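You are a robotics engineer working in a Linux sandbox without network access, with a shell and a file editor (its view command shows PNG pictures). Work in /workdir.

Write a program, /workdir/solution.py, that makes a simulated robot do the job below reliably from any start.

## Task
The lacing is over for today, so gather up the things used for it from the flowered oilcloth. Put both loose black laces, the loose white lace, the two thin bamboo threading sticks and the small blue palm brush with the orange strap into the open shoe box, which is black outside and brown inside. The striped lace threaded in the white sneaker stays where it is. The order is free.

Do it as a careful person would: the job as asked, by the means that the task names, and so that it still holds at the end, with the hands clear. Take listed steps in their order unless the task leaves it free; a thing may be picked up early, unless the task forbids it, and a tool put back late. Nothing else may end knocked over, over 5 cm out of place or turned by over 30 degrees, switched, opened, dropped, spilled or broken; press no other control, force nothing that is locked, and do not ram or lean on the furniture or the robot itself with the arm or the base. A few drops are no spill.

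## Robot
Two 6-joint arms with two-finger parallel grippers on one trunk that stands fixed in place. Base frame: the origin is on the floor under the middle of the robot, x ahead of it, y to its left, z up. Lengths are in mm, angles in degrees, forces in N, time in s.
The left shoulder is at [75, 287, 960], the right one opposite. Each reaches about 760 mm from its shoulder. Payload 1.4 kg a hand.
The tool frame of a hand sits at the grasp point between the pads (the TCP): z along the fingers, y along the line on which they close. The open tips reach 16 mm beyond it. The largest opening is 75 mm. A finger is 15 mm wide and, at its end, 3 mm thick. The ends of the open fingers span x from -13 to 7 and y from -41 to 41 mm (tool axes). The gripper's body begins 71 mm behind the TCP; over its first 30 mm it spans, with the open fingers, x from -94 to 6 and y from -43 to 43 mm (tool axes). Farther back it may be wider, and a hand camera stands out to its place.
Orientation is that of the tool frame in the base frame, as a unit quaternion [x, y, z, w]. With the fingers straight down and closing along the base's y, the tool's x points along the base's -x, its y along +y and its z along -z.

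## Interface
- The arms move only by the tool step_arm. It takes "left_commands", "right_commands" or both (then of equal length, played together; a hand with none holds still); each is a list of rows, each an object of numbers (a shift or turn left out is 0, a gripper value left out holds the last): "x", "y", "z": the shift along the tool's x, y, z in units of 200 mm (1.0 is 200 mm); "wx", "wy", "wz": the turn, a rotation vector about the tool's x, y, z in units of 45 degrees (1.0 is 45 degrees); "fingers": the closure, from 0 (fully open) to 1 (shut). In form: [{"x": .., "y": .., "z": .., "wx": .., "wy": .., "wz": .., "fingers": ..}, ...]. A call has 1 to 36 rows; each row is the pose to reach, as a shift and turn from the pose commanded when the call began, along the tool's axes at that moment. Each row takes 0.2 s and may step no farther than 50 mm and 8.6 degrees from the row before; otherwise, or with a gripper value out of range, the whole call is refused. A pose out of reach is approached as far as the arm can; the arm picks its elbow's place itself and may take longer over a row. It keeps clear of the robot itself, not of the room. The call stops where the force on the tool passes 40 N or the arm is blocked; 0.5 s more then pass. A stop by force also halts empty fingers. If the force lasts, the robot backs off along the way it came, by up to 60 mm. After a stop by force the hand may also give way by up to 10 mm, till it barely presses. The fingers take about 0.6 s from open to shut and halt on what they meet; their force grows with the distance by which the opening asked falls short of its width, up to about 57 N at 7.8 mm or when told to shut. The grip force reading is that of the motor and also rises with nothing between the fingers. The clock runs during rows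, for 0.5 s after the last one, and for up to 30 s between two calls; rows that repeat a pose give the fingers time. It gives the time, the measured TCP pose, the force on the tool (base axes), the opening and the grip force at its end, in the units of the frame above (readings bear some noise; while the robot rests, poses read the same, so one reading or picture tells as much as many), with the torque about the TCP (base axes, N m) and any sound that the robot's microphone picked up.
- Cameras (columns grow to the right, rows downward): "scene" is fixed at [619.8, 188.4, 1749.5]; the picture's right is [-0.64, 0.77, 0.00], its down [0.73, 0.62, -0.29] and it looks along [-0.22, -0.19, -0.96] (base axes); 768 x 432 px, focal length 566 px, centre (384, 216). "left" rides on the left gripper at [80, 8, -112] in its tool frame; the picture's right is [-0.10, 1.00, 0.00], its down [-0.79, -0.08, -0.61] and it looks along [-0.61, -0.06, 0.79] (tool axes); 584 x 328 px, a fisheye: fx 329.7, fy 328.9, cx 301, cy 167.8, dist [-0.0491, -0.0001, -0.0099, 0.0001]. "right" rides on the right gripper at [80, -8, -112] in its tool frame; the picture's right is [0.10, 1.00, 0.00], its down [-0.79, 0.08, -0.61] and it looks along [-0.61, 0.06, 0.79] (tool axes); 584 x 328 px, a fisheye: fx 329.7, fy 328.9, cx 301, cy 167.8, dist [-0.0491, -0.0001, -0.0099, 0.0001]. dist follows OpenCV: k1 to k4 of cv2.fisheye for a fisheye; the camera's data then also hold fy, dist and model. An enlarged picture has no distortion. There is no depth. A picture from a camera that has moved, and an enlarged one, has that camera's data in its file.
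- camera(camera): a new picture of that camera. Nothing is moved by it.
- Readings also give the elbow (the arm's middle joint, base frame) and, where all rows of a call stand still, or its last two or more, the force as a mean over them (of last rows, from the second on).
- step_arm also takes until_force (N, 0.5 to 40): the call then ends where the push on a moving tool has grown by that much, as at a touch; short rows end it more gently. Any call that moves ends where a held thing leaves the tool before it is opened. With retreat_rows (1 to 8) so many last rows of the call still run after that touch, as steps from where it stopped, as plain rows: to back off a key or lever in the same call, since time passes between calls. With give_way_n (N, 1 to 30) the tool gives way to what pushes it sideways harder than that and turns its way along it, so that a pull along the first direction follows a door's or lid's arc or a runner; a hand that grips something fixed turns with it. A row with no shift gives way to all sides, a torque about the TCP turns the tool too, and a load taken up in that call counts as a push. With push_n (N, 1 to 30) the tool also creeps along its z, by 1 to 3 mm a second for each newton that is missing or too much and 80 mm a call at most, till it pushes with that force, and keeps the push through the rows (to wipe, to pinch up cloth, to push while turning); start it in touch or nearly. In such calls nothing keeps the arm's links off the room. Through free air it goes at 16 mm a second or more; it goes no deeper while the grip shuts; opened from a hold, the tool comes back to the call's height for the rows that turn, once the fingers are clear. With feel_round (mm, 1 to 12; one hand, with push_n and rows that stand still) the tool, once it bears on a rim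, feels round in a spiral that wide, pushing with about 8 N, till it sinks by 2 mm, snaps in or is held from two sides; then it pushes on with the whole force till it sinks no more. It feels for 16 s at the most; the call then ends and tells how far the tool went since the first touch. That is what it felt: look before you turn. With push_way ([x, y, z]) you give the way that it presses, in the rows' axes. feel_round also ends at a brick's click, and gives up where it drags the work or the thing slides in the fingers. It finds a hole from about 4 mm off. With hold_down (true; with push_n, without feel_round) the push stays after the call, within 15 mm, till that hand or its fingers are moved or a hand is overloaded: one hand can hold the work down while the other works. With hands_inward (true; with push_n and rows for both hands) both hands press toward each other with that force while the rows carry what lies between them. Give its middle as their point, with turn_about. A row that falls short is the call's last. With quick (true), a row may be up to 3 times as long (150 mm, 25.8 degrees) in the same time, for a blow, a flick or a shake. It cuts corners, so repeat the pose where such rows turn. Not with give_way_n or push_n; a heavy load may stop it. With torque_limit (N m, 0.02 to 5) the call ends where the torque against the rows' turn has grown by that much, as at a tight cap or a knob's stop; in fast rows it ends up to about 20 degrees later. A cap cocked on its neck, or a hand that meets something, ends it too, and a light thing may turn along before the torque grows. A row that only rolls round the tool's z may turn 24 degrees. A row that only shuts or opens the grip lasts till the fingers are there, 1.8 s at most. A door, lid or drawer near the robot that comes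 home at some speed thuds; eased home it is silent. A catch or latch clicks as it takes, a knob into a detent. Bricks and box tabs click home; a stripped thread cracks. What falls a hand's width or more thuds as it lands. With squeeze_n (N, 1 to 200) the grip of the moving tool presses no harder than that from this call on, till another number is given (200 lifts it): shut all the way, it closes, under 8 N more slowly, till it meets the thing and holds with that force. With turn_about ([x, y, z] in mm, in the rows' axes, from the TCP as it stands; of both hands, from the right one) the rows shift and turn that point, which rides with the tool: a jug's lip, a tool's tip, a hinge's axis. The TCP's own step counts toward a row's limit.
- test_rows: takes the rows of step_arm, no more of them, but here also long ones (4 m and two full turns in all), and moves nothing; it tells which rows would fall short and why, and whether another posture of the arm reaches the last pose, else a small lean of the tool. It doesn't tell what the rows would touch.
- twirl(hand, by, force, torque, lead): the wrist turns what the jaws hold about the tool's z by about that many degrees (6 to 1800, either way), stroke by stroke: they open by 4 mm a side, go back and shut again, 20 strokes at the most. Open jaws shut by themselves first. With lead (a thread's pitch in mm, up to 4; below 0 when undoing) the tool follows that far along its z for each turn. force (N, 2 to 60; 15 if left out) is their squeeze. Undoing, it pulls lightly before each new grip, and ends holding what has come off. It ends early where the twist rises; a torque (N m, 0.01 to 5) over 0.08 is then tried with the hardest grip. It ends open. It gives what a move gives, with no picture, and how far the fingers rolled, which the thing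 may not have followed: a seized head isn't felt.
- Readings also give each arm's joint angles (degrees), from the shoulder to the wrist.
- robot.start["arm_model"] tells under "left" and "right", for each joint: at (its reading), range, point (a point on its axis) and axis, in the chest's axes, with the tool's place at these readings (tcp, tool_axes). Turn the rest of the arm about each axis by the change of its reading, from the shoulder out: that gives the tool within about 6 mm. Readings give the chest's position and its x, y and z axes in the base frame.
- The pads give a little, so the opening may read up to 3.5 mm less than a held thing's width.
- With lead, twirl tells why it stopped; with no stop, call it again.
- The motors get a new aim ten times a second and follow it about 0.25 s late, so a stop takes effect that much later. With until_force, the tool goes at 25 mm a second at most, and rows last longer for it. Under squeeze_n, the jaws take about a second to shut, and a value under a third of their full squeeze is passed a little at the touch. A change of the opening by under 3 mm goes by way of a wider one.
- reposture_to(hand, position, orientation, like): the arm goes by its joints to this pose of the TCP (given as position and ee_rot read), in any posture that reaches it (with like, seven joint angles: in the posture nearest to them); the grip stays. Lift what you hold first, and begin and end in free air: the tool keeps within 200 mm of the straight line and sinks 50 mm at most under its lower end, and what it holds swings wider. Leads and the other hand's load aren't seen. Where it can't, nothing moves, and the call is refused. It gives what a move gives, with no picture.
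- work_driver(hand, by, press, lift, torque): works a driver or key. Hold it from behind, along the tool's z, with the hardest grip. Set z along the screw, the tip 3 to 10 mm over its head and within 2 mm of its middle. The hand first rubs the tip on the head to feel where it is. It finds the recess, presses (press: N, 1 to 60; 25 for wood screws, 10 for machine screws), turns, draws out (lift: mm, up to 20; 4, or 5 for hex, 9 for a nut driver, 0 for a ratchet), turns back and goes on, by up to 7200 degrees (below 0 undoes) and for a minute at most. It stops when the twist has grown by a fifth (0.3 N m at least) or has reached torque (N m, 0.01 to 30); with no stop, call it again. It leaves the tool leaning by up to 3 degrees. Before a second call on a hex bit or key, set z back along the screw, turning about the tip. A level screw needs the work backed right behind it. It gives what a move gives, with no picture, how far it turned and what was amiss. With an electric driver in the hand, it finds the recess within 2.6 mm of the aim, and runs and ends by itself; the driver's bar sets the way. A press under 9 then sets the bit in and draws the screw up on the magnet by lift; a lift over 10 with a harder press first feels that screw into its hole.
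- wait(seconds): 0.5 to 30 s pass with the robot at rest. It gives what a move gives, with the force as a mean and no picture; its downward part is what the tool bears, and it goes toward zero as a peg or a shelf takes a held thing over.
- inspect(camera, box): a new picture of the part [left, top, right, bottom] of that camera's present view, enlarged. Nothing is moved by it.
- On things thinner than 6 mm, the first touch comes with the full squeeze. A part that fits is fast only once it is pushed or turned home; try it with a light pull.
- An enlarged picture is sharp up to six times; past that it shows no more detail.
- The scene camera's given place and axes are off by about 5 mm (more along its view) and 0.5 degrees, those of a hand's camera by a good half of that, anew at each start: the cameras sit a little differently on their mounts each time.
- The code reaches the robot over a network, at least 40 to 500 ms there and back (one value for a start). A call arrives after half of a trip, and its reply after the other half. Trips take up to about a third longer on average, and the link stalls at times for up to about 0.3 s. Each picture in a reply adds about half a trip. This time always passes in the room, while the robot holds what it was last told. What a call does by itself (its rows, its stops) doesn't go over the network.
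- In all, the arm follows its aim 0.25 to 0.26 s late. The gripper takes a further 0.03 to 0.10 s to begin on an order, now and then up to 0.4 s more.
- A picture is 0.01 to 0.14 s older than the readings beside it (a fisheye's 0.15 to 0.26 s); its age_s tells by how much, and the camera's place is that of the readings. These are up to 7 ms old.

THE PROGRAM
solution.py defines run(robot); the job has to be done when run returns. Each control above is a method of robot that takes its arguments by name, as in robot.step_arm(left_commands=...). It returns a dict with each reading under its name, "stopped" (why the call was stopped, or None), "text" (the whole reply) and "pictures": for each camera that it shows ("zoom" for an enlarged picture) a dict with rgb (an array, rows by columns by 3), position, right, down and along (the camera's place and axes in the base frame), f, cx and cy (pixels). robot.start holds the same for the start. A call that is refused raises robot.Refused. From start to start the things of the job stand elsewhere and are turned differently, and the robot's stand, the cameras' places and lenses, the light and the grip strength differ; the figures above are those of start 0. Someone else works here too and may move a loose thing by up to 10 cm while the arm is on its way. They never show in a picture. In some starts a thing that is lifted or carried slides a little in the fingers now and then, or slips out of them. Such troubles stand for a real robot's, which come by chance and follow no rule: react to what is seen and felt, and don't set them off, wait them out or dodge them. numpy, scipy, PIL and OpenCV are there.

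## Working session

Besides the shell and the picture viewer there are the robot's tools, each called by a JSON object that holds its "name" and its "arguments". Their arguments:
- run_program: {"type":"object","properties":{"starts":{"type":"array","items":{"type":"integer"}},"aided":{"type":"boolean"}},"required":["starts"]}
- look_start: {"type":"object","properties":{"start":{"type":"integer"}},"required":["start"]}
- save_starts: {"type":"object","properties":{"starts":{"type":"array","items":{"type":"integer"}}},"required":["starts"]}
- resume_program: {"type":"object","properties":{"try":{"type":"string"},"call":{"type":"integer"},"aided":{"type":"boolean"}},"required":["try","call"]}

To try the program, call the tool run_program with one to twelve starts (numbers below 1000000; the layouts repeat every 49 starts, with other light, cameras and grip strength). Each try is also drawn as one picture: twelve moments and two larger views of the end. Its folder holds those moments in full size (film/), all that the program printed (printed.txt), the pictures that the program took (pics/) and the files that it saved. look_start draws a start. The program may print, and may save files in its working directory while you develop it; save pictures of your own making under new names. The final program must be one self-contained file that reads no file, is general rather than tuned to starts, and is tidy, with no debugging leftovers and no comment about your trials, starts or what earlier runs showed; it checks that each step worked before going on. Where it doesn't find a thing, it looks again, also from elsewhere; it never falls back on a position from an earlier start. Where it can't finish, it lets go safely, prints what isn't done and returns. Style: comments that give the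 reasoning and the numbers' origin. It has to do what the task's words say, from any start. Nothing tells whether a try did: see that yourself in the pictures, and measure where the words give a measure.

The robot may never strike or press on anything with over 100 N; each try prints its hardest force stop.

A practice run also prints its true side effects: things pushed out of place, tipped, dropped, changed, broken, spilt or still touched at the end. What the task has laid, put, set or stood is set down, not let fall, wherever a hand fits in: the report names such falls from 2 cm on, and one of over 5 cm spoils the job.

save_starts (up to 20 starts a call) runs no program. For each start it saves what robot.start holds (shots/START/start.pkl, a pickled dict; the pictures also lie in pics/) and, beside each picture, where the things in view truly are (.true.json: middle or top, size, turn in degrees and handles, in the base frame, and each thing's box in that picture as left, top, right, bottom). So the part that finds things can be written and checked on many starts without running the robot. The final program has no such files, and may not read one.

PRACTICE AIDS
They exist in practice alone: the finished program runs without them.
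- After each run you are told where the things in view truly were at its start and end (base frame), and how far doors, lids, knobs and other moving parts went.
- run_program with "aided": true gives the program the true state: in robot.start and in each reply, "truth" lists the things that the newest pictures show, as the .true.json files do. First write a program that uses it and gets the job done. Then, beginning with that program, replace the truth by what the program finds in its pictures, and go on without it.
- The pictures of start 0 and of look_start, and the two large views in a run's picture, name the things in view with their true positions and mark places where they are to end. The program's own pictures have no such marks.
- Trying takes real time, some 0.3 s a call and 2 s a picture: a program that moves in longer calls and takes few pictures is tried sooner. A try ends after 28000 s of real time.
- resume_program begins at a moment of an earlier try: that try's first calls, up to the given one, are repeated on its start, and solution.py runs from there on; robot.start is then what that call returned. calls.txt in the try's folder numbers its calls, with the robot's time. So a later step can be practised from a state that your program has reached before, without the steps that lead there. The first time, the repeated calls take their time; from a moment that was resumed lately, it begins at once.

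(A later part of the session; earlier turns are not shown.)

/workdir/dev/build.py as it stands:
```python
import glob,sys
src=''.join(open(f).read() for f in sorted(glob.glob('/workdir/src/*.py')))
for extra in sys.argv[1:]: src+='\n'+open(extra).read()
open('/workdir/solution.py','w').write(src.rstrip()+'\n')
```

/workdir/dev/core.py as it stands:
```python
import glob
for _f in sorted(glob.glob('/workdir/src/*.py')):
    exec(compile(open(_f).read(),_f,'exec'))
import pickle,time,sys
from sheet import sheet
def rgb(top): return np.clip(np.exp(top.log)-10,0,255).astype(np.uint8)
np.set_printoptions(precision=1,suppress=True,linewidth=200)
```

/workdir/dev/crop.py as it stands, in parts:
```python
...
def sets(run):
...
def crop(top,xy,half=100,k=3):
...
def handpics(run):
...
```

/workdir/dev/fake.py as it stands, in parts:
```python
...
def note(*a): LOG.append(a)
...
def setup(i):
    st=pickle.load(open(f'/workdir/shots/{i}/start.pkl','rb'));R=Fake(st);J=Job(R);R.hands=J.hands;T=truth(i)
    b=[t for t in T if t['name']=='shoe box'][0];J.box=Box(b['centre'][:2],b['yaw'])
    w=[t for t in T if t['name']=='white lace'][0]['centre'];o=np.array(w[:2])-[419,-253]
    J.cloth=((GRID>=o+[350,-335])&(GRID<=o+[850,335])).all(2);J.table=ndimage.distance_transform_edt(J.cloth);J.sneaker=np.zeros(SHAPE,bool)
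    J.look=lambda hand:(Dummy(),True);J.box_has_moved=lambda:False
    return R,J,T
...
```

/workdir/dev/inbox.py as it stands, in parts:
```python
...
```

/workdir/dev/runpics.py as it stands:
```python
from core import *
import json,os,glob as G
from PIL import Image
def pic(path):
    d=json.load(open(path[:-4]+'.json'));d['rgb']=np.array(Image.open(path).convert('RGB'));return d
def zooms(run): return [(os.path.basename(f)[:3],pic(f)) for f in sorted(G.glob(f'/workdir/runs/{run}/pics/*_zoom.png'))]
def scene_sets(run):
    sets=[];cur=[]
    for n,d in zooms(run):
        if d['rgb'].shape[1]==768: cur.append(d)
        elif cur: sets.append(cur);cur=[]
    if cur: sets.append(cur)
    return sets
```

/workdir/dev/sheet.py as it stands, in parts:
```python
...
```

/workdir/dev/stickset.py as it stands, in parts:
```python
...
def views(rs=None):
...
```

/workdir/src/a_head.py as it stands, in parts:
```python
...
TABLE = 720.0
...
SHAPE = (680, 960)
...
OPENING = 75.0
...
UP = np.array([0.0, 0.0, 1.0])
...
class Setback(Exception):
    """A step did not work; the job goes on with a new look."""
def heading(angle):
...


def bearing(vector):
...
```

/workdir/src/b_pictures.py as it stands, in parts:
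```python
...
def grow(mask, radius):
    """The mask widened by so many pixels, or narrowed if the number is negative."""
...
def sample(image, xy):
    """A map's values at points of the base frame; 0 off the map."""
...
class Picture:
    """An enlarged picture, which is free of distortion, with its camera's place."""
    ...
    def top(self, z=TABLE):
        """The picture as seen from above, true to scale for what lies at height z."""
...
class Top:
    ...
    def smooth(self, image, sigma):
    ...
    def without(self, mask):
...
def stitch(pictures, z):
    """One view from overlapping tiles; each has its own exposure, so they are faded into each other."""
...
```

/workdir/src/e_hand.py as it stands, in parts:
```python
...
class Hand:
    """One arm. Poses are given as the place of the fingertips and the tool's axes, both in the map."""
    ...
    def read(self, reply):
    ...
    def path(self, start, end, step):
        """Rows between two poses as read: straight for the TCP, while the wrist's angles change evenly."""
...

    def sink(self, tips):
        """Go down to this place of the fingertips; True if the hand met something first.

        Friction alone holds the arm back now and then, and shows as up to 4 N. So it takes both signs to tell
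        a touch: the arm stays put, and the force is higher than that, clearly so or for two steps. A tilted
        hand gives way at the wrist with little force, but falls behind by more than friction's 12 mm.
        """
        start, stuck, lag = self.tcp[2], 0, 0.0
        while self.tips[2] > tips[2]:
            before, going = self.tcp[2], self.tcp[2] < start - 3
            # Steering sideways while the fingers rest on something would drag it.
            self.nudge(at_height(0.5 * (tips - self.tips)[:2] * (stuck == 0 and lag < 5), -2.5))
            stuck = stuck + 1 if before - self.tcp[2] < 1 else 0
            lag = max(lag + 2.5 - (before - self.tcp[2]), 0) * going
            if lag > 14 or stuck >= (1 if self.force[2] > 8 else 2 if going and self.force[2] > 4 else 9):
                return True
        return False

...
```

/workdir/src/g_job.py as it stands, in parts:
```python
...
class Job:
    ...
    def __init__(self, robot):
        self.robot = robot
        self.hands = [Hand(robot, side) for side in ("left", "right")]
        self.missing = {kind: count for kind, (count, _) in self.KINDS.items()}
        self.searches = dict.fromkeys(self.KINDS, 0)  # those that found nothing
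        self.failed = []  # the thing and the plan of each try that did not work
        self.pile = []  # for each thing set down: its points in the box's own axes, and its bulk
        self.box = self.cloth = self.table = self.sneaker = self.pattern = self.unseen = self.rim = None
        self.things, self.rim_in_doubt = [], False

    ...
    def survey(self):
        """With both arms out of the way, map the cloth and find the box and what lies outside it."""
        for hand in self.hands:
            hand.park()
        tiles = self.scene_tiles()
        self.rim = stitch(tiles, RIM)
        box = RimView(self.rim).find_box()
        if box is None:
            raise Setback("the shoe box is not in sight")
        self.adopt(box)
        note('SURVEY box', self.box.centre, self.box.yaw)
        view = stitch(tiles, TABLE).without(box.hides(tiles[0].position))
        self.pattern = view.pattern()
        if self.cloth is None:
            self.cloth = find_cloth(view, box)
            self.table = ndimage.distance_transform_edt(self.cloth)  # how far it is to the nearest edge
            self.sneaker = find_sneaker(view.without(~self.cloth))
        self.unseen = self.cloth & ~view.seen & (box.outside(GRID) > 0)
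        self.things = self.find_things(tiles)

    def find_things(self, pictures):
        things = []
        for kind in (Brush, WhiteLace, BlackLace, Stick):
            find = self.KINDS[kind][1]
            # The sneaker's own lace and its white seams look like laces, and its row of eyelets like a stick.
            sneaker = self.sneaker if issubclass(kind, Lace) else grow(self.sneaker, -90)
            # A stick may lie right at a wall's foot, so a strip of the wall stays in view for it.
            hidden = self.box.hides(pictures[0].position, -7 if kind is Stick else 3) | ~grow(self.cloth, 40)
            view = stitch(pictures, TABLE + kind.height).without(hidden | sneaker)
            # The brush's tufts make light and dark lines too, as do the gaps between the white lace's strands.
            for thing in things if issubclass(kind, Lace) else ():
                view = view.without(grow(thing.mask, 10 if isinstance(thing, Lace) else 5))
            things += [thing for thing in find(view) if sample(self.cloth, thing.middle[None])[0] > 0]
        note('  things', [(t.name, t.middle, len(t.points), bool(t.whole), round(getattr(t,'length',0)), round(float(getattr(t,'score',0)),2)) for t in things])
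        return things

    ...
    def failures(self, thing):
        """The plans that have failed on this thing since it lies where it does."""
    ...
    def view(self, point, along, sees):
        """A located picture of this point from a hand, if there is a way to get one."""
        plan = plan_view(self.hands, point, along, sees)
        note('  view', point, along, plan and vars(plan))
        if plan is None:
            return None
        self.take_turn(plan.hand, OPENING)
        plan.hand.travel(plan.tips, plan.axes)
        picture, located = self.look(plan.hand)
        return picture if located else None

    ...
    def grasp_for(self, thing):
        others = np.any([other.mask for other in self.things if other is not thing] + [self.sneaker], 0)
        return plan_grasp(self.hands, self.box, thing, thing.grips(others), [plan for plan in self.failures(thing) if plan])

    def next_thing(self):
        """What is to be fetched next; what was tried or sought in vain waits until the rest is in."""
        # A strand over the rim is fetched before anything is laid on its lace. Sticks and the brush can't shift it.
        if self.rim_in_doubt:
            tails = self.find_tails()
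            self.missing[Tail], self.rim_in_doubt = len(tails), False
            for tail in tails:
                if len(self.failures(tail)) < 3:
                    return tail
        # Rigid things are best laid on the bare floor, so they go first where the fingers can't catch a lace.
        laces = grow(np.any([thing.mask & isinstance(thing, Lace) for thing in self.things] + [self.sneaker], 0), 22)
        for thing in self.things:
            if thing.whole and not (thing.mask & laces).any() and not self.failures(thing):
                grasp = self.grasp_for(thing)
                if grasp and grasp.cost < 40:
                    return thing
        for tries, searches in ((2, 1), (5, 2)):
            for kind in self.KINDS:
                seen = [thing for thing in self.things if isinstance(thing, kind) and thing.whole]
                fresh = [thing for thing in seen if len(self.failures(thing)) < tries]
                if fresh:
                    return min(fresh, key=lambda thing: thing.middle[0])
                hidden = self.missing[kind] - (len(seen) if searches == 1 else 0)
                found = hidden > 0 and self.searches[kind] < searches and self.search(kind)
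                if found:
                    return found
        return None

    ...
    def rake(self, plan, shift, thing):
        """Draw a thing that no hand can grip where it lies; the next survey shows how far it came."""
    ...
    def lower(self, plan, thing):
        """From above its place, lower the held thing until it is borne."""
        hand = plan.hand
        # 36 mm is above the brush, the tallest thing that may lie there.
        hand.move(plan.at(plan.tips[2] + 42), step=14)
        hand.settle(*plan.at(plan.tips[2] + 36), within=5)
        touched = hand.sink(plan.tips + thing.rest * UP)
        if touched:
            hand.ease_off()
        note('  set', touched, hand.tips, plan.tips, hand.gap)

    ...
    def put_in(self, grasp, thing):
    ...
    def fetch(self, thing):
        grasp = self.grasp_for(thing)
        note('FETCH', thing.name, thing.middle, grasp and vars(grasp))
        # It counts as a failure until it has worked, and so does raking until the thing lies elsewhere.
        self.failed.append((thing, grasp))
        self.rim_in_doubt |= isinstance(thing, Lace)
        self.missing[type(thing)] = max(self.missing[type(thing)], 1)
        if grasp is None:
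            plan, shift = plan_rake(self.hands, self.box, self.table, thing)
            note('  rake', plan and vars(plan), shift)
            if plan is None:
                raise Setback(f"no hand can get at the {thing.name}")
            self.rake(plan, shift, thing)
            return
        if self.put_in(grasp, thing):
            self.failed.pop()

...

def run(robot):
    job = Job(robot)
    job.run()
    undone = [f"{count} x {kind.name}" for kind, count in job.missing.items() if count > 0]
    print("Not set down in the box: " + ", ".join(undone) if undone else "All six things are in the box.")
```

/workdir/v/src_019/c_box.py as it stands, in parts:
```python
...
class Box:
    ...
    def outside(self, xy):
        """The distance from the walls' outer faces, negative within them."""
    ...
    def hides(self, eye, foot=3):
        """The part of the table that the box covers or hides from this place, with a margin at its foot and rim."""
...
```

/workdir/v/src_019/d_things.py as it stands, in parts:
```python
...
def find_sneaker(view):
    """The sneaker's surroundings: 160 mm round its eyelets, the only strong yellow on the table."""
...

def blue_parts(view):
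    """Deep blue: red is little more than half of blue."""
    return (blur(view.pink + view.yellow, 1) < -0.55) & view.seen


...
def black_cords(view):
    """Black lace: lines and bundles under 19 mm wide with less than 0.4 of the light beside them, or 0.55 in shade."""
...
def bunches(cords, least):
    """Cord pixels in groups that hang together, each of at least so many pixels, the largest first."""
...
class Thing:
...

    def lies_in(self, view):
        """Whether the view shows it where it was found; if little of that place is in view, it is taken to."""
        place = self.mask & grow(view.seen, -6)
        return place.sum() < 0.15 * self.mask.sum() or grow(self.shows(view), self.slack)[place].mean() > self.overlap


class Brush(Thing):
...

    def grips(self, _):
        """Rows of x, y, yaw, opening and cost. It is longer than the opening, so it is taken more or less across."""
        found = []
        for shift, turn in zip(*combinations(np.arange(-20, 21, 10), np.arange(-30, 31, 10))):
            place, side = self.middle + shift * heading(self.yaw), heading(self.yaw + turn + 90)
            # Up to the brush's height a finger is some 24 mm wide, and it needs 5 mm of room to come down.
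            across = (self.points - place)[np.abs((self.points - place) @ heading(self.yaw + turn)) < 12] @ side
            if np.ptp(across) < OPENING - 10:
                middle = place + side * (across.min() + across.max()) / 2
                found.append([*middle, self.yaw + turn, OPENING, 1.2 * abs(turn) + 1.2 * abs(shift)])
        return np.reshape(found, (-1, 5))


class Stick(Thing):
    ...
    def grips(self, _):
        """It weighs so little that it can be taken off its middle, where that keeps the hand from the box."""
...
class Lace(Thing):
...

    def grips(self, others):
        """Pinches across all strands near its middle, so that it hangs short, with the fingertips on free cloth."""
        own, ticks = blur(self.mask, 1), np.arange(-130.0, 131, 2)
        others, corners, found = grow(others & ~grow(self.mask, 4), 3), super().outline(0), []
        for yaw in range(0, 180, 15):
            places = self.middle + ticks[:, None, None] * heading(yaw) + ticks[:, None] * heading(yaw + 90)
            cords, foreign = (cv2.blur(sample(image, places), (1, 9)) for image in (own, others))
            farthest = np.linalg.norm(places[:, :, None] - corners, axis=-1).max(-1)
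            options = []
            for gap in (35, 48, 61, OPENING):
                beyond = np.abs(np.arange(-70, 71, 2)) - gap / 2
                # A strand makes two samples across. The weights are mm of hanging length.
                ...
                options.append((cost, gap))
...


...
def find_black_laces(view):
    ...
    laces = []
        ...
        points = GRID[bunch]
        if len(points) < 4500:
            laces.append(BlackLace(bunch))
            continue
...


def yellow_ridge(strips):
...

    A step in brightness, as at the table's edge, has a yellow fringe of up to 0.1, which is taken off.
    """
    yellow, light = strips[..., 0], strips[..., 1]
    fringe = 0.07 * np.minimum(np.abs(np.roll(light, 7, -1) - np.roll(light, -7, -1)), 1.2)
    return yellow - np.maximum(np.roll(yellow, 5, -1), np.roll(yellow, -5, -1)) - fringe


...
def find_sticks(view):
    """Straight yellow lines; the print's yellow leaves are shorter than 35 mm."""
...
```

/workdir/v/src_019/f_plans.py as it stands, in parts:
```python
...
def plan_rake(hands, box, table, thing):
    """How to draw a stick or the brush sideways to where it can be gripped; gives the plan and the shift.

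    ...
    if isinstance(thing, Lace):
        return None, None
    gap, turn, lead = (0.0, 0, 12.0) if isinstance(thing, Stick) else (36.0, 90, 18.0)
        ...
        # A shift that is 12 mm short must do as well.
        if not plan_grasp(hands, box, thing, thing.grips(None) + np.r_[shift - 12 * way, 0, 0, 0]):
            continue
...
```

```bash
cd /workdir/dev; python3 - <<'E'
import glob,re,numpy as np
v=[];fs=[]
for f in sorted(glob.glob('/workdir/runs/01[4589]_*/trace.txt')):
    L=open(f).read().split('\n');first=True
    for i,l in enumerate(L):
        if l.startswith('  things'):
            s=[int(x) for x in re.findall(r'black lace \[.*?\] (\d+)',l)]
            if L[i-1].startswith('SURVEY'):
                if first: v.append((f.split('/')[-2][1:].replace('start',''),s))
                first=False
            if '/018' in f or '/019' in f:
                for m in re.finditer(r'stick \[\s*(\S+)\s+(\S+?)\s*\] \d+ (\w+) (\d+) ([\d.]+)',l):
                    if float(m[1])>640: fs.append((f.split('/')[-2],L[i-1][:8],*m.groups()))
print(' '.join(f'{a}{b}' for a,b in v))
for x in fs[:12]: print(x)
E
cat > t22.py <<'E'
from crop import *
H=handpics('019_start22');ims=[]
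for n,p,tips,box,raw in H:
    if abs(tips[0]-561)<25 and tips[1]<-240 and tips[2]>890:
        ims=[cv2.resize(raw,(600,600)),crop(p.top(),(680,-130),150,2)]
t=[Picture(d) for d in sets('019_start22')[0]];ims.append(crop(stitch(t,TABLE),(420,260),150,2))
cv2.imwrite('/workdir/v/a.png',np.concatenate(ims,1)[...,::-1])
E
python3 t22.py
```

```text
14_0[3537, 3061] 14_11[3224, 2755] 14_17[3349, 2899] 14_2[] 14_3[3494, 2837] 14_4[3299, 2642] 14_6[3645, 3086] 14_9[3129, 2637] 15_1[3260, 2930] 15_11[3224, 2755] 15_13[3669, 3067] 15_15[4122, 3383] 15_16[3238, 2495] 15_21[3217, 2628] 15_28[3227, 2647] 15_3[3493, 2838] 15_34[3798, 3151] 15_5[3240, 2343] 15_7[3539, 3162] 15_8[3749, 3140] 18_1[3192, 2941] 18_13[3661, 3069] 18_15[4122, 3383] 18_17[3349, 2899] 18_21[3217, 2628] 18_3[3493, 2837] 18_34[3798, 3151] 18_8[3749, 3141] 19_10[3442, 2933] 19_12[2909, 2422] 19_14[3168, 2716] 19_18[2983, 2391] 19_19[3251, 2770] 19_20[3794, 3238] 19_22[4458] 19_23[4350, 3476] 19_24[3842, 3149] 19_32[3165, 2713] 19_6[3645, 3086] 19_9[3130, 2636]
('019_start22', '  locate', '699.4', '-155.9', 'True', '130', '60.5')
('019_start22', '  locate', '739.9', '-58.', 'False', '68', '48.78')
('019_start22', '  locate', '740.', '-58.6', 'False', '68', '47.51')
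('019_start22', '  locate', '740.3', '-58.4', 'False', '69', '54.13')
```

View /workdir/v/a.png

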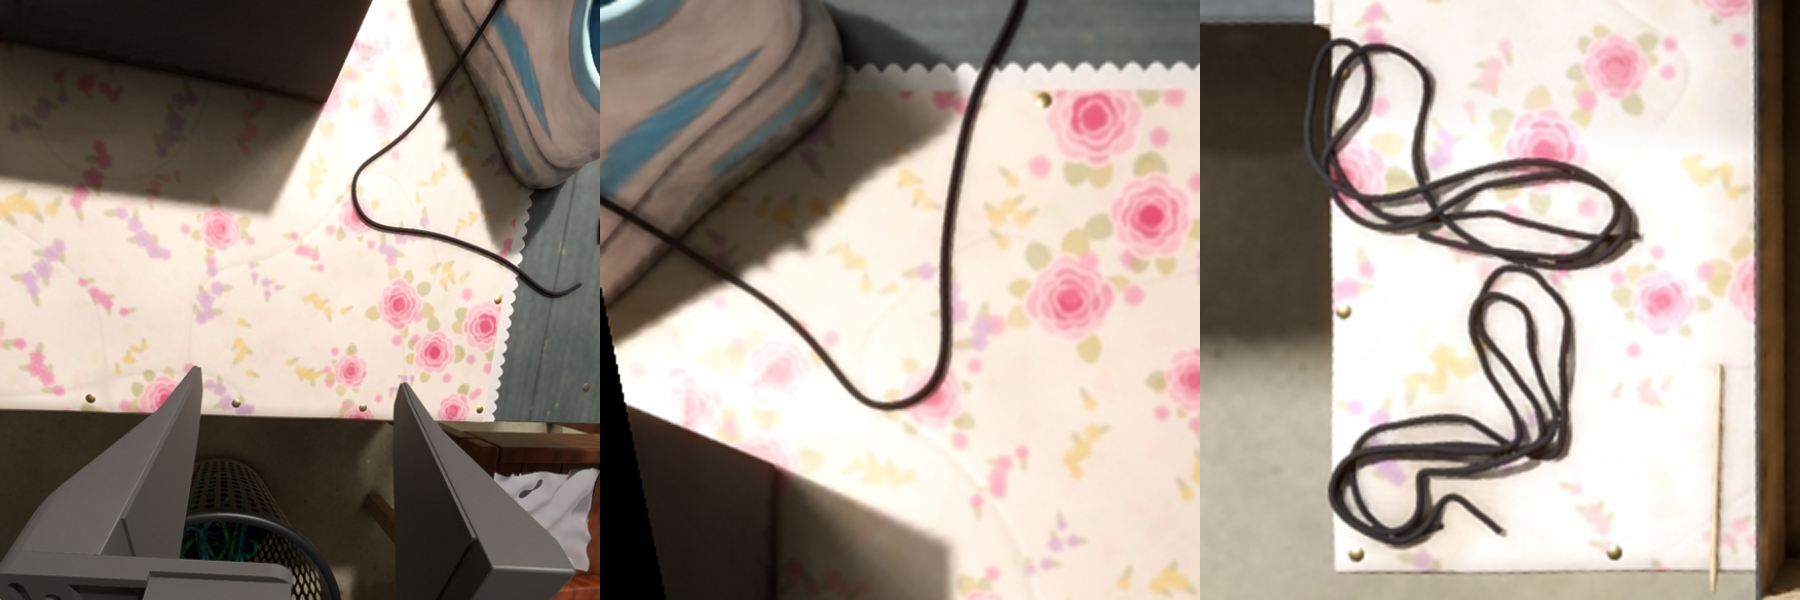

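```bash
cd /workdir; grep -v 'inspect\|  rim' runs/019_start14/trace.txt | grep -A60 'FETCH bamboo stick \[34' | grep -A24 placing | cut -c1-140 | head -26; cat dev/stickset.py dev/data.py
```

```text
  placing {hand=left tips=[ 288.  -101.8  728.5] gap=24 cost=77 yaw=50.3 pitch=-5 lean=0 floor=729.06}
# 309 t=538.7 l 18 d [   1.    -2.8 -207.7] -> (348.1 124.6 927.1) F (1.1 0 -1.9) gap 2.7 23.4 
# 310 t=542.9 l 18 d [ 164.6 -155.     3.7] -> (289.9 -93.3 936.2) F (-3.7 5.1 -1.5) gap 2.7 23.2 
# 311 t=544.9 l 7 d [-5.  -0.3 49.7] -> (290.6 -94.2 890.5) F (0.9 -0.6 1.4) gap 2.7 23.7 
  located [ 1.7 -7.   2.3  1.1 -0.7  1.2] tips [ 291.  -103.   876.9]
# 313 t=546.5 l 2 d [-0.7  2.8 15.9] -> (288.2 -94 874) F (-0.6 -0.5 2.2) gap 2.7 23.2 
# 314 camera {camera=scene}
  box 0.59 (0.68 [-1.1 -1.5])
# 315 t=549.6 l 11 d [-11.   -3.1  82.6] -> (289.7 -95.4 790.1) F (-0.1 0.7 1.9) gap 2.7 23.6 
# 316 t=550.4 l 1 d [-1.9  3.1 11.8] -> (286.9 -92.4 777.8) F (2 -1.9 0.9) gap 2.7 23.4 
# 317 t=551.2 l 1 d [-0.3 -0.6  2.5] -> (287.1 -91.6 775.5) F (-1 1.1 1.9) gap 2.7 22.6 
# 318 t=552.0 l 1 d [ 0.  -0.8  2.5] -> (286.3 -91.8 771) F (-3.7 4.7 2.1) gap 2.7 23 
# 319 t=552.8 l 1 d [-0.3 -1.   2.5] -> (286.3 -90.7 768.3) F (-4 4 1.7) gap 2.7 23.2 
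# 320 t=553.6 l 1 d [ 0.1 -1.4  2.5] -> (286.4 -91 767.4) F (-4.8 5 2.8) gap 2.7 23.1 
# 321 t=554.3 l 1 d [-0.3 -0.   2.5] -> (286.5 -91 766.8) F (-4.7 3.8 4.4) gap 2.7 23.3 
# 322 t=555.1 l 1 d [ 0.3  0.  -3. ] -> (286.6 -91.1 767) F (-4.4 4.2 1.7) gap 2.7 22.9 
# 323 t=555.9 l 1 d [ 0.3  0.  -3. ] -> (287.5 -92.8 768.3) F (-3.2 2.9 0.5) gap 2.7 23.3 
  set True [ 287.6 -101.5  754.7] [ 288.  -101.8  728.5] 2.7
# 324 t=557.5 l 2 d [0. 0. 0.] -> (287.1 -93.1 768.5) F (0.3 -0.2 0) gap 23.7 0.1 {squeeze_n=200}
# 325 t=559.7 l 8 d [  5.7   1.6 -47.5] -> (285.5 -90.3 804.8) F (-0.8 0.2 -2.2) gap 23.7 0.1 
# 326 t=561.7 l 7 d [  6.4   3.5 -70.8] -> (284.9 -88.9 877.3) F (-0.1 0 -1.7) gap 23.7 0.1 
# 327 t=563.9 l 5 d [0. 0. 0.] -> (284.9 -89.2 877.7) F (1.4 -1.7 -1.6) gap 0 0.1 {squeeze_n=20}
# 328 t=565.5 l 5 d [  2.6   1.9 -29.9] -> (283.7 -87 906.1) F (1.2 -0.6 -2.3) gap 0 0.1 
# 329 t=573.3 l 36 d [-302.5  394.3 -107. ] -> (192.6 399.8 1005.3) F (-1.5 -3.6 -4.2) gap 0 0 
# 330 t=575.6 l 9 d [-19.6  28.3  -4.4] -> (186.2 433.3 1012.1) F (-0.5 -2.4 -2.9) gap 0 0.2 
# cache of views (yellow, seen) with true sticks, from the runs' first surveys and early hand pictures
from crop import *
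from layout import truth
import glob as G
def make(run):
    f=f'/workdir/v/ss_{run}.pkl'
    if os.path.exists(f): return pickle.load(open(f,'rb'))
    i=int(run.split('start')[1]);T=truth(i%49)
    if run.startswith('008'):
        D=pickle.load(open(f'/workdir/runs/{run}/log.pkl','rb'));tiles=[Picture(t) for t in D['tiles']];HP=[]
        c=f'/workdir/v/cache_{run}.pkl'
        if os.path.exists(c):
            import data;HP=data.load(run)[2][:4]
    else:
        tr=open(f'/workdir/runs/{run}/trace.txt').read()
        n=len(re.findall('inspect {camera=scene',tr[:tr.index('  things')]));tiles=[Picture(d) for d in scene_sets(run)[0][:n]]
        cut=re.search(r'FETCH bamboo.*?# (\d+) [^\n]*\n  down',tr,re.S);last=int(cut.group(1)) if cut else 999
        mv=re.search(r'# (\d+) [^\n]*\n[^#]*SETBACK the bamboo stick has been moved',tr)
        if mv: last=min(last,int(mv.group(1))-30)
        HP=[h[1] for h in handpics(run) if h[0]<last and h[2][2]>860][:8]
    box=RimView(stitch(tiles,RIM)).find_box();v=stitch(tiles,TABLE).without(box.hides(tiles[0].position));cloth=find_cloth(v,box);sn=find_sneaker(v.without(~cloth))
    off=box.centre-[t for t in T if t['name']=='shoe box'][0]['centre'][:2]
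    st=[np.array(t['centre'][:2])+off+np.outer([-.5,.5],heading(t['yaw']))*t['size'][0] for t in T if 'stick' in t['name']]
    out=[]
    for k,P in enumerate([tiles]+[[p] for p in HP]):
        v=stitch(P,TABLE+2).without(box.hides(P[0].position)|~grow(cloth,40)|grow(sn,-90))
        out.append((f'{run}/{k}',np.clip(np.exp(v.log)-10,0,255).astype(np.float16),v.seen,st,cloth))
    pickle.dump(out,open(f,'wb'));return out
import re
def runs():
    return [os.path.basename(r) for r in sorted(G.glob('/workdir/runs/0*')) if os.path.basename(r)[:3] in ('008','014','015') and not r.endswith(('008_start2','008_start3','008_start16','008_start30')) or os.path.basename(r) in('012_start1','012_start13','013_start19','013_start23')]
def views(rs=None):
    for r in rs or runs():
        for name,im,seen,st,cloth in make(r): yield name,Top(np.log(im.astype(np.float32)+10),seen,None),st,cloth
def evaluate(find,rs=None):
    tot=dict(ok=0,miss=0,notwhole=0,short=0,false=0,falsewhole=0);t0=time.time();n=0;S=[];X=[]
    for name,v,st,cloth in views(rs):
        F=[s for s in find(v) if sample(cloth,s.middle[None])[0]>0];used=set();n+=1
        for e in st:
            pts=np.linspace(e[0],e[1],60);L=np.linalg.norm(e[1]-e[0]);vis=(sample(grow(v.seen,-3),pts)>.9).mean()*L
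            m=[k for k,s in enumerate(F) if distance_to_line(s.ends.mean(0),e)<9 and abs(wrap(s.yaw-bearing(e[1]-e[0]),180))<6];used|=set(m)
            if not m:
                if vis>75: tot['miss']+=1;print('MISS',name,e.mean(0),round(L),round(vis))
                continue
            s=F[m[0]];out=distance_to_line(e,s.reach).max();R=np.linalg.norm(s.reach[1]-s.reach[0])
            info=(name,e.mean(0),'L',round(L),'vis',round(vis),'len',round(s.length),'reach',round(R),'out',round(out),'score',round(s.score),'mid',round(np.linalg.norm(s.middle-e.mean(0))))
            if s.whole and (out>10 or np.linalg.norm(s.middle-e.mean(0))>28): tot['short']+=1;print('SHORT',*info)
            elif not s.whole and vis>100: tot['notwhole']+=1;print('NOTWHOLE',*info)
            else: tot['ok']+=1
            if vis>110: S.append(round(s.score));X.append(round(R-L))
        for k,s in enumerate(F):
            if k not in used: tot['falsewhole' if s.whole else 'false']+=1;print('FALSE',name,s.middle,round(s.length),round(float(s.score)),s.whole)
    print(tot,n,'views',round((time.time()-t0)/n,2),'s','lowest scores',sorted(S)[:8],'excess reach',np.percentile(X,[10,50,90]))
if __name__=='__main__': evaluate(find_sticks,sys.argv[1:])
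from core import *
import os,json
from layout import truth
def get(run):
    f=f'/workdir/v/cache_{run}.pkl'
    if os.path.exists(f): return pickle.load(open(f,'rb'))
    D=pickle.load(open(f'/workdir/runs/{run}/log.pkl','rb'))
    pics=[Picture(t) for t in D['tiles']];box=find_box(stitch(pics,RIM));top=stitch(pics,TABLE);pat=top.without(box.hides(top.eye)).pattern()
    H=[];err={'left':np.zeros(6),'right':np.zeros(6)}
    for side,tcp,tool,gap,z in D['hand']+D['tips']:
        p=Picture(z)
        for part in (finger_outline(gap, -1), finger_outline(gap, 1), block((-94, -70, -75), (7, 70, -55))):
            p.usable &= ~grow(hull_mask(p.project(tcp + part @ tool.T), p.usable.shape), 12)
        t=time.time();e=locate(p,tcp,err[side],pat,box);print(run,side,tcp,e,round(time.time()-t,1))
        if e is not None: err[side]=e
        H.append((side,z,p.position,p.axes,p.usable))
    out=(D,box.centre,box.yaw,H);pickle.dump(out,open(f,'wb'));return out
def load(run):
    D,c,y,H=get(run);box=Box(c,y);pics=[Picture(t) for t in D['tiles']];HP=[]
    for side,z,pos,ax,us in H:
        p=Picture(z);p.position,p.axes,p.usable=pos,ax,us;HP.append(p)
    T=truth(int(run.split('start')[1]));off=c-[t for t in T if t['name']=='shoe box'][0]['centre'][:2]
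    return pics,box,HP,T,off
RUNS=[f'008_start{i}' for i in (1,4,7,9,10,13,23,24)]
if __name__=='__main__':
    ims=[]
    for run in RUNS:
        pics,box,HP,T,off=load(run);top=stitch(pics,TABLE)
        ims.append(rgb(top)[50:600,50:910])
        v=np.zeros(SHAPE+(3,),np.uint8)
        for p in HP[:4][::-1]:
            t=p.top().without(box.hides(p.position));v[t.seen]=rgb(t)[t.seen]
        ims.append(v[50:600,50:910])
    sheet(ims[:8],2,'/workdir/v/a.png',w=760);sheet(ims[8:],2,'/workdir/v/b.png',w=760)
```

```bash
cd /workdir; python3 - <<'E'
def sub(p,*pairs):
    s=open(p).read()
    for a,b in pairs:
        assert s.count(a)==1,(p,a,s.count(a))
        s=s.replace(a,b)
    open(p,'w').write(s)
sub('src/d_things.py',
("""    A step in brightness, as at the table's edge, has a yellow fringe of up to 0.1, which is taken off.
    \"\"\"
    yellow, light = strips[..., 0], strips[..., 1]
    fringe = 0.07 * np.minimum(np.abs(np.roll(light, 7, -1) - np.roll(light, -7, -1)), 1.2)
    return yellow - np.maximum(np.roll(yellow, 5, -1), np.roll(yellow, -5, -1)) - fringe
""","""    A step in brightness, as at the table's edge, has a yellow fringe of up to 0.1, which is taken off. In warm
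    light a dark lace looks yellow too, but bamboo has over half the light of the cloth beside it.
    \"\"\"
    yellow, light = strips[..., 0], strips[..., 1]
    left, right = np.roll(light, 7, -1), np.roll(light, -7, -1)
    ridge = yellow - np.maximum(np.roll(yellow, 5, -1), np.roll(yellow, -5, -1))
    darkest = ndimage.minimum_filter1d(light, 5)
    return (ridge - 0.07 * np.minimum(np.abs(left - right), 1.2)) * (darkest > np.minimum(left, right) - 0.8)
"""),
("""        if len(points) < 4500:
""","""        # One hank shows up to 4400 pixels and spans 200 mm; two that are overexposed show hardly more.
        if len(points) < (3600 if cv2.minEnclosingCircle(points)[1] > 120 else 5000):
"""),
("""def blue_parts(view):""","""def sneaker_parts(view, sneaker):
    \"\"\"What must not be gripped there: the shoe's middle, its dark lines, and the free end of its lace.\"\"\"
    parts = grow(sneaker, -90)
    for bunch in bunches(black_cords(view), 30):
        # A single strand shows under 1500 pixels, and a hank over 2300.
        if (bunch & sneaker).any() and (bunch & ~sneaker).sum() < 1900:
            parts |= grow(bunch, 7)
    return parts


def blue_parts(view):"""),
("""    def lies_in(self, view):
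        \"\"\"Whether the view""","""    def fouls(self, others, place, yaw, gap):
        \"\"\"The cost of this grip if the fingers would close on something else as well.\"\"\"
        span = place + np.linspace(-gap / 2 - 8, gap / 2 + 8, 30)[:, None, None] * heading(yaw + 90)
        return 50 * sample(others, span + np.array([[-10], [0], [10]]) * heading(yaw)).max()

    def lies_in(self, view):
        \"\"\"Whether the view"""),
("""    def grips(self, _):
        \"\"\"Rows of x""","""    def grips(self, others):
        \"\"\"Rows of x"""),
("""                found.append([*middle, self.yaw + turn, OPENING, 1.2 * abs(turn) + 1.2 * abs(shift)])
""","""                cost = 1.2 * (abs(turn) + abs(shift)) + self.fouls(others, middle, self.yaw + turn, OPENING)
                found.append([*middle, self.yaw + turn, OPENING, cost])
"""),
("""    def grips(self, _):
        \"\"\"It weighs so little that it can be taken off its middle, where that keeps the hand from the box.\"\"\"
        return np.array([[*self.middle + shift * heading(self.yaw), self.yaw, 18, abs(shift) / 2]
                         for shift in (-24, -12, 0, 12, 24)])
""","""    def grips(self, others):
        \"\"\"It weighs so little that it can be taken off its middle, where that keeps the hand from the box.\"\"\"
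        places = [(self.middle + shift * heading(self.yaw), abs(shift) / 2) for shift in (-24, -12, 0, 12, 24)]
        return np.array([[*place, self.yaw, 18, cost + self.fouls(others, place, self.yaw, 18)] for place, cost in places])
"""))
sub('src/f_plans.py',
("thing.grips(None) + np.r_","thing.grips(np.zeros(SHAPE)) + np.r_"))
sub('src/e_hand.py',
("def sink(self, tips):","def sink(self, tips, force=4):"),
("2 if going and self.force[2] > 4 else 9","2 if going and self.force[2] > force else 9"),
("Friction alone holds the arm back now and then, and shows as up to 4 N. So","Friction alone holds the arm back now and then, and shows as about 4 N. So"))
sub('src/g_job.py',
("self.sneaker = self.pattern","self.sneaker = self.spared = self.pattern"),
("""            self.sneaker = find_sneaker(view.without(~self.cloth))
""","""            self.sneaker = find_sneaker(view.without(~self.cloth))
            self.spared = sneaker_parts(view.without(~grow(self.cloth, 10)), self.sneaker)
"""),
("sneaker = self.sneaker if issubclass(kind, Lace) else grow(self.sneaker, -90)","sneaker = self.spared | self.sneaker & issubclass(kind, Lace)"),
("""        others = np.any([other.mask for other in self.things if other is not thing] + [self.sneaker], 0)
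""","""        # A thing found by a hand's camera may be in the survey's list as well.
        others = [other.mask for other in self.things
                  if type(other) is not type(thing) or (other.mask & grow(thing.mask, 4)).sum() < 0.3 * other.mask.sum()]
        others = np.any(others + [self.spared], 0)
"""),
("for thing in self.things] + [self.sneaker], 0), 22)","for thing in self.things] + [self.spared], 0), 22)"),
("""        touched = hand.sink(plan.tips + thing.rest * UP)
""","""        # A touch taken for friction only presses a little harder, while the opposite lets the thing fall.
        touched = hand.sink(plan.tips + thing.rest * UP, force=6)
"""),
("""        grasp = self.grasp_for(thing)
        note('FETCH', thing.name, thing.middle, grasp and vars(grasp))
""","""        grasp, raking = self.grasp_for(thing), None
        # Beside a wall, what has twice not been gripped is drawn into the open too.
        if grasp is None or len(self.failures(thing)) in (2, 4) and self.box.outside(thing.middle) < 70:
            raking = plan_rake(self.hands, self.box, self.table, thing)
        note('FETCH', thing.name, thing.middle, grasp and vars(grasp), raking and (vars(raking[0]), raking[1]))
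"""),
("self.failed.append((thing, grasp))","self.failed.append((thing, None if raking else grasp))"),
("""        if grasp is None:
            plan, shift = plan_rake(self.hands, self.box, self.table, thing)
            note('  rake', plan and vars(plan), shift)
            if plan is None:
                raise Setback(f"no hand can get at the {thing.name}")
            self.rake(plan, shift, thing)
            return
        if self.put_in(grasp, thing):
""","""        if raking:
            self.rake(*raking, thing)
        elif grasp is None:
            raise Setback(f"no hand can get at the {thing.name}")
        elif self.put_in(grasp, thing):
"""))
s=open('src/f_plans.py').read().replace("return None, None","return None");open('src/f_plans.py','w').write(s)
s=open('dev/fake.py').read().replace("J.sneaker=np.zeros(SHAPE,bool)","J.sneaker=J.spared=np.zeros(SHAPE,bool)");open('dev/fake.py','w').write(s)
s=open('dev/x_log.py').read().replace("def run(robot):","""_play=Hand.play
def _play2(self,poses,*a,**k):
    try: _play(self,poses,*a,**k)
    finally:
        if len(poses)>3: note('~',self.side[0],self.tcp-self.aim[0],Rotation.from_matrix(self.tool@self.aim[1].T).as_rotvec(degrees=True),'at',self.tcp)
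Hand.play=_play2
def run(robot):""");open('dev/x_log.py','w').write(s)
E
cd dev; python3 fake.py 1 12 22 | cut -c1-170; time python3 stickset.py | tail -12
```

```text
 1 | blue  c16 p5 l0 >c10 z724 | black c38 p0 l0 >c21 z724 top1236 | black c38 p0 l0 >c29 z724 top1236 | bambo RAKE | short c44 p20 l-10 >c45 z725 | tails 24 24 24 v+, 38
12 | blue  c8 p0 l2 >c2 z723 | black c38 p0 l0 >c31 z726 top1236 | black c38 p0 l0 >c38 z726 top1236 | bambo c0 p0 l0 >c69 z728 | short c36 p20 l-8 >c47 z725 | tails 39 3
22 | blue  c4 p5 l0 >c14 z727 | black c38 p0 l0 >c19 z724 top1236 | black c38 p0 l0 >c27 z724 top1236 | bambo c14 p20 l0 >c33 z725 | short c36 p-35 l0 >c123 z731 | tails 
NOTWHOLE 013_start19/6 [315.9 185.2] L 115 vis 115 len 73 reach 130 out 3 score 49 mid 10
NOTWHOLE 013_start23/8 [391.1 106. ] L 115 vis 105 len 67 reach 125 out 1 score 52 mid 8
NOTWHOLE 014_start4/3 [ 445.8 -192.6] L 170 vis 133 len 111 reach 242 out 5 score 83 mid 11
NOTWHOLE 014_start6/1 [ 455.7 -188.8] L 170 vis 144 len 144 reach 217 out 4 score 102 mid 3
NOTWHOLE 014_start6/3 [ 455.7 -188.8] L 170 vis 159 len 117 reach 250 out 3 score 60 mid 25
NOTWHOLE 014_start6/6 [ 455.7 -188.8] L 170 vis 136 len 122 reach 244 out 1 score 102 mid 19
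NOTWHOLE 014_start6/8 [ 455.7 -188.8] L 170 vis 150 len 138 reach 233 out 2 score 116 mid 12
NOTWHOLE 015_start1/2 [ 405.3 -216.8] L 170 vis 105 len 90 reach 188 out 2 score 51 mid 22
NOTWHOLE 015_start28/1 [ 408.3 -175.2] L 170 vis 142 len 134 reach 248 out 3 score 79 mid 4
MISS 015_start28/2 [ 408.3 -175.2] 170 139
MISS 015_start5/3 [ 477.2 -256.5] 170 170
{'ok': 135, 'miss': 2, 'notwhole': 9, 'short': 0, 'false': 0, 'falsewhole': 0} 183 views 2.47 s lowest scores [49, 57, 60, 60, 62, 71, 74, 76] excess reach [ 8.  11.  23.4]
real	7m33.610s
user	7m10.855s
sys	0m19.714s
```

```bash
cd /workdir/dev; cat > t23.py <<'E'
from crop import *
import core,glob as G
core.note=note=lambda *a:0
class J(Job):
    def __init__(s): s.box=s.cloth=None;s.hands=[]
    def scene_tiles(s): return s.tiles
ims=[]
for r in sorted(G.glob('/workdir/runs/019*')):
    run=os.path.basename(r);j=J();j.tiles=[Picture(d) for d in sets(run)[0]];j.survey()
    print(run,[(t.name[:5],len(t.points)) for t in j.things],j.spared.sum())
    im=rgb(stitch(j.tiles,TABLE));im[j.spared]=im[j.spared]//2+np.uint8([0,100,0]);im[j.sneaker^grow(j.sneaker,-2)]=(255,0,0)
    ims.append(cv2.resize(im[330:680,100:860][::-1,::-1],None,fx=.6,fy=.6,interpolation=cv2.INTER_AREA))
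    if run.endswith('22'):
        for n,p,tips,box,raw in handpics(run):
            if tips[2]>890 and tips[0]>540: print('   ',n,[(t.name[:5],t.middle) for t in j.find_things([p])],[(t.middle,t.score) for t in find_sticks(p.top(722).without(box.hides(p.position)|~grow(j.cloth,40)|grow(j.sneaker,-90)))])
cv2.imwrite('/workdir/v/a.png',np.concatenate([np.concatenate(ims[i:i+3],1) for i in range(0,12,3)])[...,::-1])
E
python3 t23.py
```

```text
019_start10 [('blue ', 3589), ('white', 1916), ('black', 3442), ('black', 2933), ('bambo', 509), ('bambo', 336)] 21634
019_start12 [('blue ', 3129), ('white', 1542), ('black', 2909), ('black', 2422), ('bambo', 515), ('bambo', 338)] 22109
019_start14 [('blue ', 3720), ('white', 1777), ('black', 3168), ('black', 2716), ('bambo', 511), ('bambo', 339)] 20983
019_start18 [('blue ', 3540), ('white', 1511), ('black', 2983), ('black', 2391), ('bambo', 478), ('bambo', 332)] 22452
019_start19 [('blue ', 3656), ('white', 1706), ('black', 3251), ('black', 2770), ('bambo', 484), ('bambo', 340)] 21878
019_start20 [('blue ', 3644), ('white', 1543), ('black', 3794), ('black', 3238), ('bambo', 514), ('bambo', 346)] 21761
019_start22 [('blue ', 3497), ('white', 1538), ('black', 2315), ('black', 2143), ('bambo', 497), ('bambo', 319)] 22907
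    255 [('bambo', array([739.9, -58. ]))] [(array([739.9, -58. ]), np.float32(48.7798))]
    258 [] []
    329 [('bambo', array([742.2, -61. ]))] [(array([740. , -58.6]), np.float32(47.50775))]
    332 [] []
    399 [('bambo', array([742.4, -60.9]))] [(array([740.3, -58.4]), np.float32(54.128082))]
    402 [] []
019_start23 [('blue ', 3496), ('white', 1956), ('black', 4350), ('black', 3476), ('bambo', 338)] 0
019_start24 [('blue ', 3873), ('white', 1755), ('black', 3842), ('black', 3149), ('bambo', 496), ('bambo', 343)] 25602
019_start32 [('blue ', 3516), ('white', 1838), ('black', 3165), ('black', 2713), ('bambo', 505), ('bambo', 346)] 19688
019_start6 [('blue ', 3674), ('white', 1345), ('black', 3645), ('black', 3086), ('bambo', 519), ('bambo', 343)] 21610
019_start9 [('blue ', 3565), ('white', 1823), ('black', 3130), ('black', 2636), ('bambo', 506), ('bambo', 318)] 21818
```

View /workdir/v/a.png

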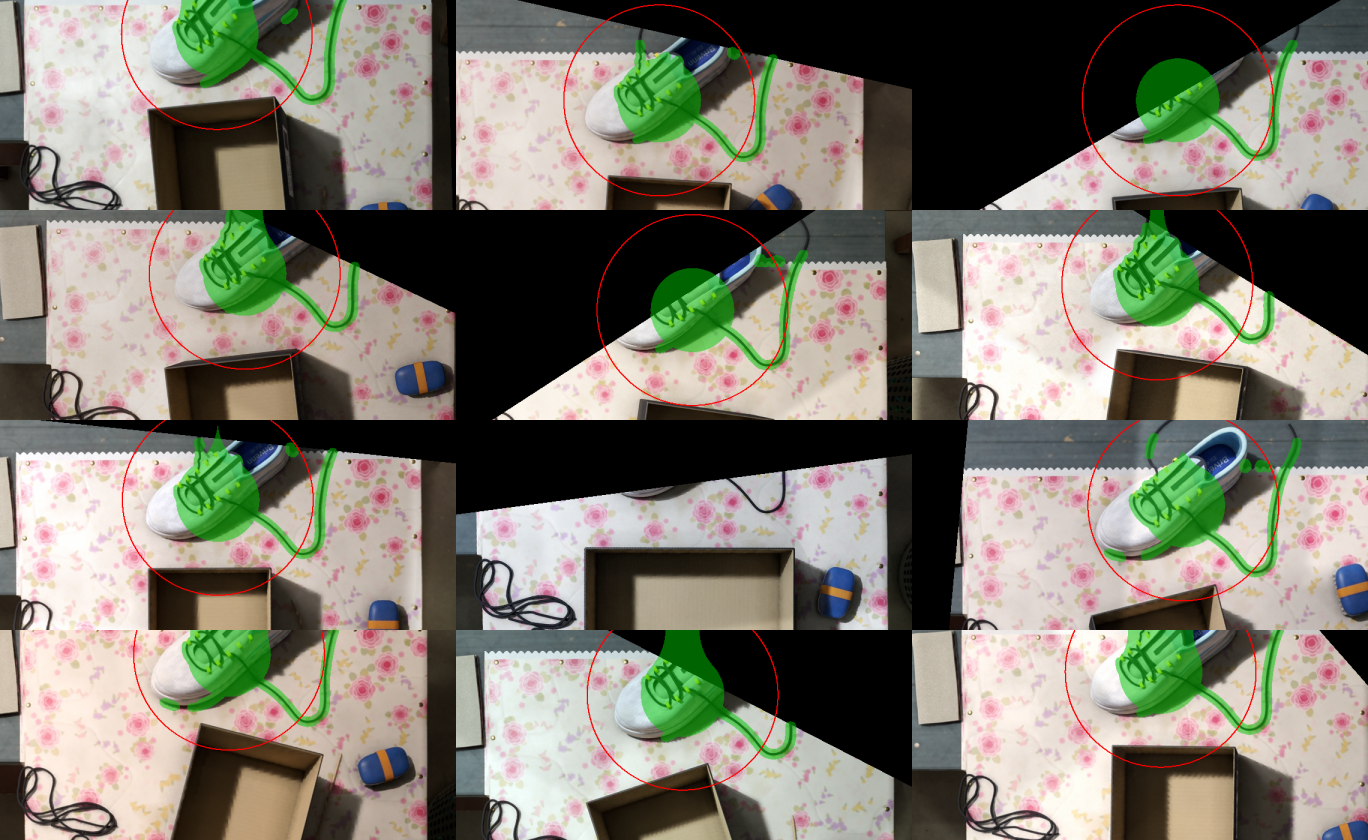

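```bash
cd /workdir/dev; sed -i 's/    parts = grow(sneaker, -90)/    parts = grow(sneaker, -50)/' ../src/d_things.py; cat > t24.py <<'E'
from stickset import *
import core
ims=[]
for name,v,st,cloth in views(['015_start28','015_start5']):
    if name in('015_start28/2','015_start5/3'):
        e=[e for e in st if e[0,1]<0][0];ims.append((255*(crop(v,e.mean(0),110,3)/255)**.6).astype(np.uint8))
        yaw=bearing(e[1]-e[0]);P=e.mean(0)+np.arange(-80,81,20)[:,None,None]*heading(yaw)+np.arange(-12,13,2)[:,None]*heading(yaw+90)
        print(name,[(s.middle,s.score) for s in find_sticks(v)]);print(sample(v.smooth(v.light,1),P))
cv2.imwrite('/workdir/v/a.png',np.concatenate(ims,1)[...,::-1])
E
python3 t24.py
```

```text
015_start28/2 []
[[4.  4.1 4.1 4.1 4.2 4.3 4.4 4.9 5.1 5.3 5.4 5.3 5.3]
 [3.3 4.  4.  4.  4.1 4.1 4.3 4.8 5.  5.2 5.3 5.4 5.4]
 [1.8 4.  4.  4.  4.  3.9 4.1 4.7 4.9 5.2 5.3 5.3 5.3]
 [0.7 3.8 3.9 3.9 3.9 3.8 4.  4.6 4.8 5.1 5.3 5.3 5.3]
 [0.  2.6 3.7 3.7 3.7 3.5 3.8 4.4 4.7 5.1 5.2 5.3 5.3]
 [0.  2.  3.9 3.9 3.8 3.6 3.5 3.9 4.  4.2 4.3 4.4 4.4]
 [0.  0.  3.4 3.9 3.8 3.5 3.5 3.7 3.7 3.7 3.9 3.9 3.2]
 [0.  0.  2.9 3.8 3.7 3.5 3.6 3.8 3.9 2.6 0.  0.  0. ]
 [0.  0.  0.  0.  0.  0.  0.  0.  0.  0.  0.  0.  0. ]]
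015_start5/3 []
[[5.3 5.3 5.3 5.3 5.3 5.3 5.1 4.7 4.6 5.  5.2 5.2 5.3]
 [5.3 5.3 5.3 5.3 5.3 5.3 5.1 4.6 4.6 5.  5.3 5.3 5.3]
 [5.2 5.3 5.2 5.2 5.2 5.2 5.  4.5 4.4 4.9 5.1 5.2 5.2]
 [5.3 5.3 5.3 5.3 5.3 5.2 5.  4.6 4.5 4.9 5.2 5.3 5.3]
 [5.2 5.2 5.2 5.2 5.2 5.1 5.  4.5 4.4 4.9 5.2 5.3 5.3]
 [5.2 5.2 5.2 5.2 5.2 5.2 5.  4.5 4.3 4.9 5.2 5.2 5.3]
 [5.2 5.2 5.2 5.2 5.2 5.2 5.  4.5 4.3 4.8 5.2 5.2 5.2]
 [5.2 5.2 5.2 5.2 5.2 5.2 5.  4.4 4.3 4.8 5.2 5.2 5.2]
 [5.2 5.2 5.2 5.2 5.2 5.2 5.  4.4 4.4 4.9 5.1 5.1 5.1]]
```

View /workdir/v/a.png

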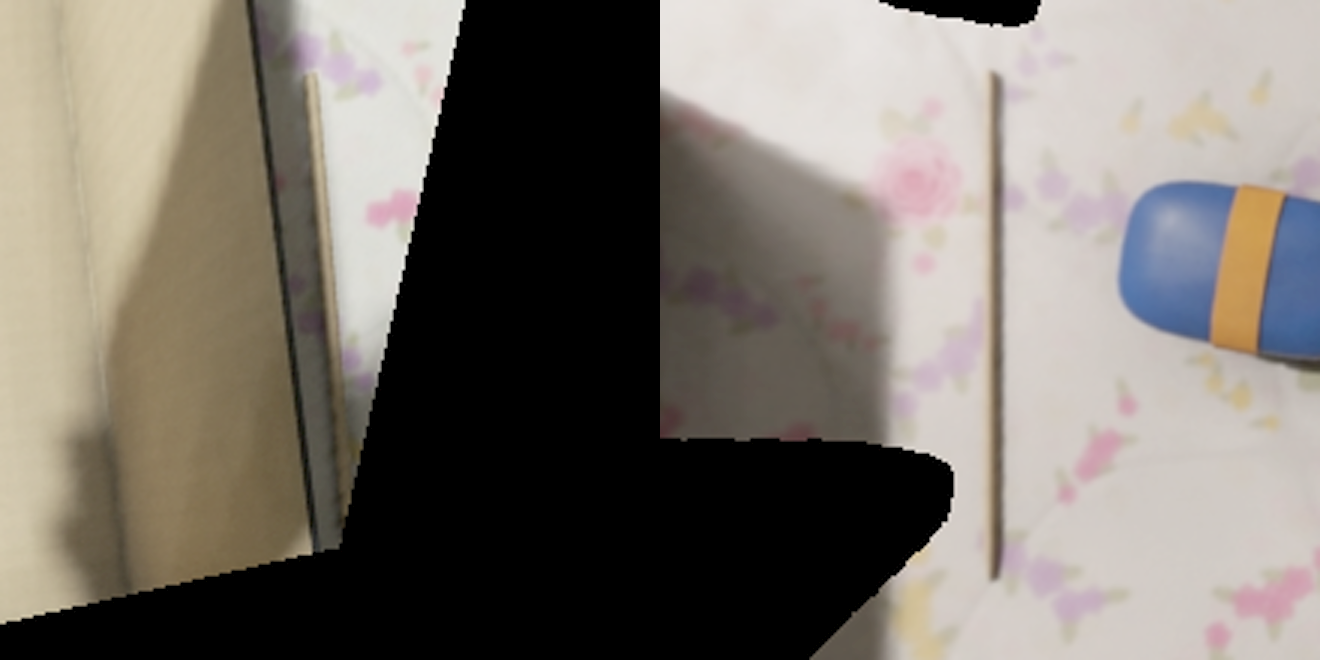

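```bash
cd /workdir/dev; cat > t25.py <<'E'
from crop import *
for n,p,tips,box,raw in handpics('019_start22'):
    if n==255:
        v=p.top(722);L=v.smooth(v.light,1)
        for x in range(650,760,15):
            y=np.arange(-180,-135.);l=sample(L,np.c_[np.full(len(y),x),y]);k=l.argmin();print(x,round(l[k]-min(l[max(k-7,0)],l[min(k+7,len(l)-1)]),2),end=' | ')
E
python3 t25.py
```

```text
650 -1.44 | 665 -1.39 | 680 -1.42 | 695 -1.45 | 710 -1.46 | 725 -1.44 | 740 -1.52 | 755 -1.53 | 
```

```bash
cd /workdir; python3 - <<'E'
p='src/d_things.py';s=open(p).read()
s=s.replace("np.minimum(left, right) - 0.8)","np.minimum(left, right) - 1.15)").replace("""light a dark lace looks yellow too, but bamboo has over half the light of the cloth beside it.""","""light a dark lace looks yellow too, but it is 1.4 darker than the cloth, and a stick with its shadow only 0.9.""")
open(p,'w').write(s)
E
cd dev; python3 build.py x_log.py; python3 -m pyflakes ../solution.py 2>&1 | head
```

```text
python3.13: No module named pyflakes
```

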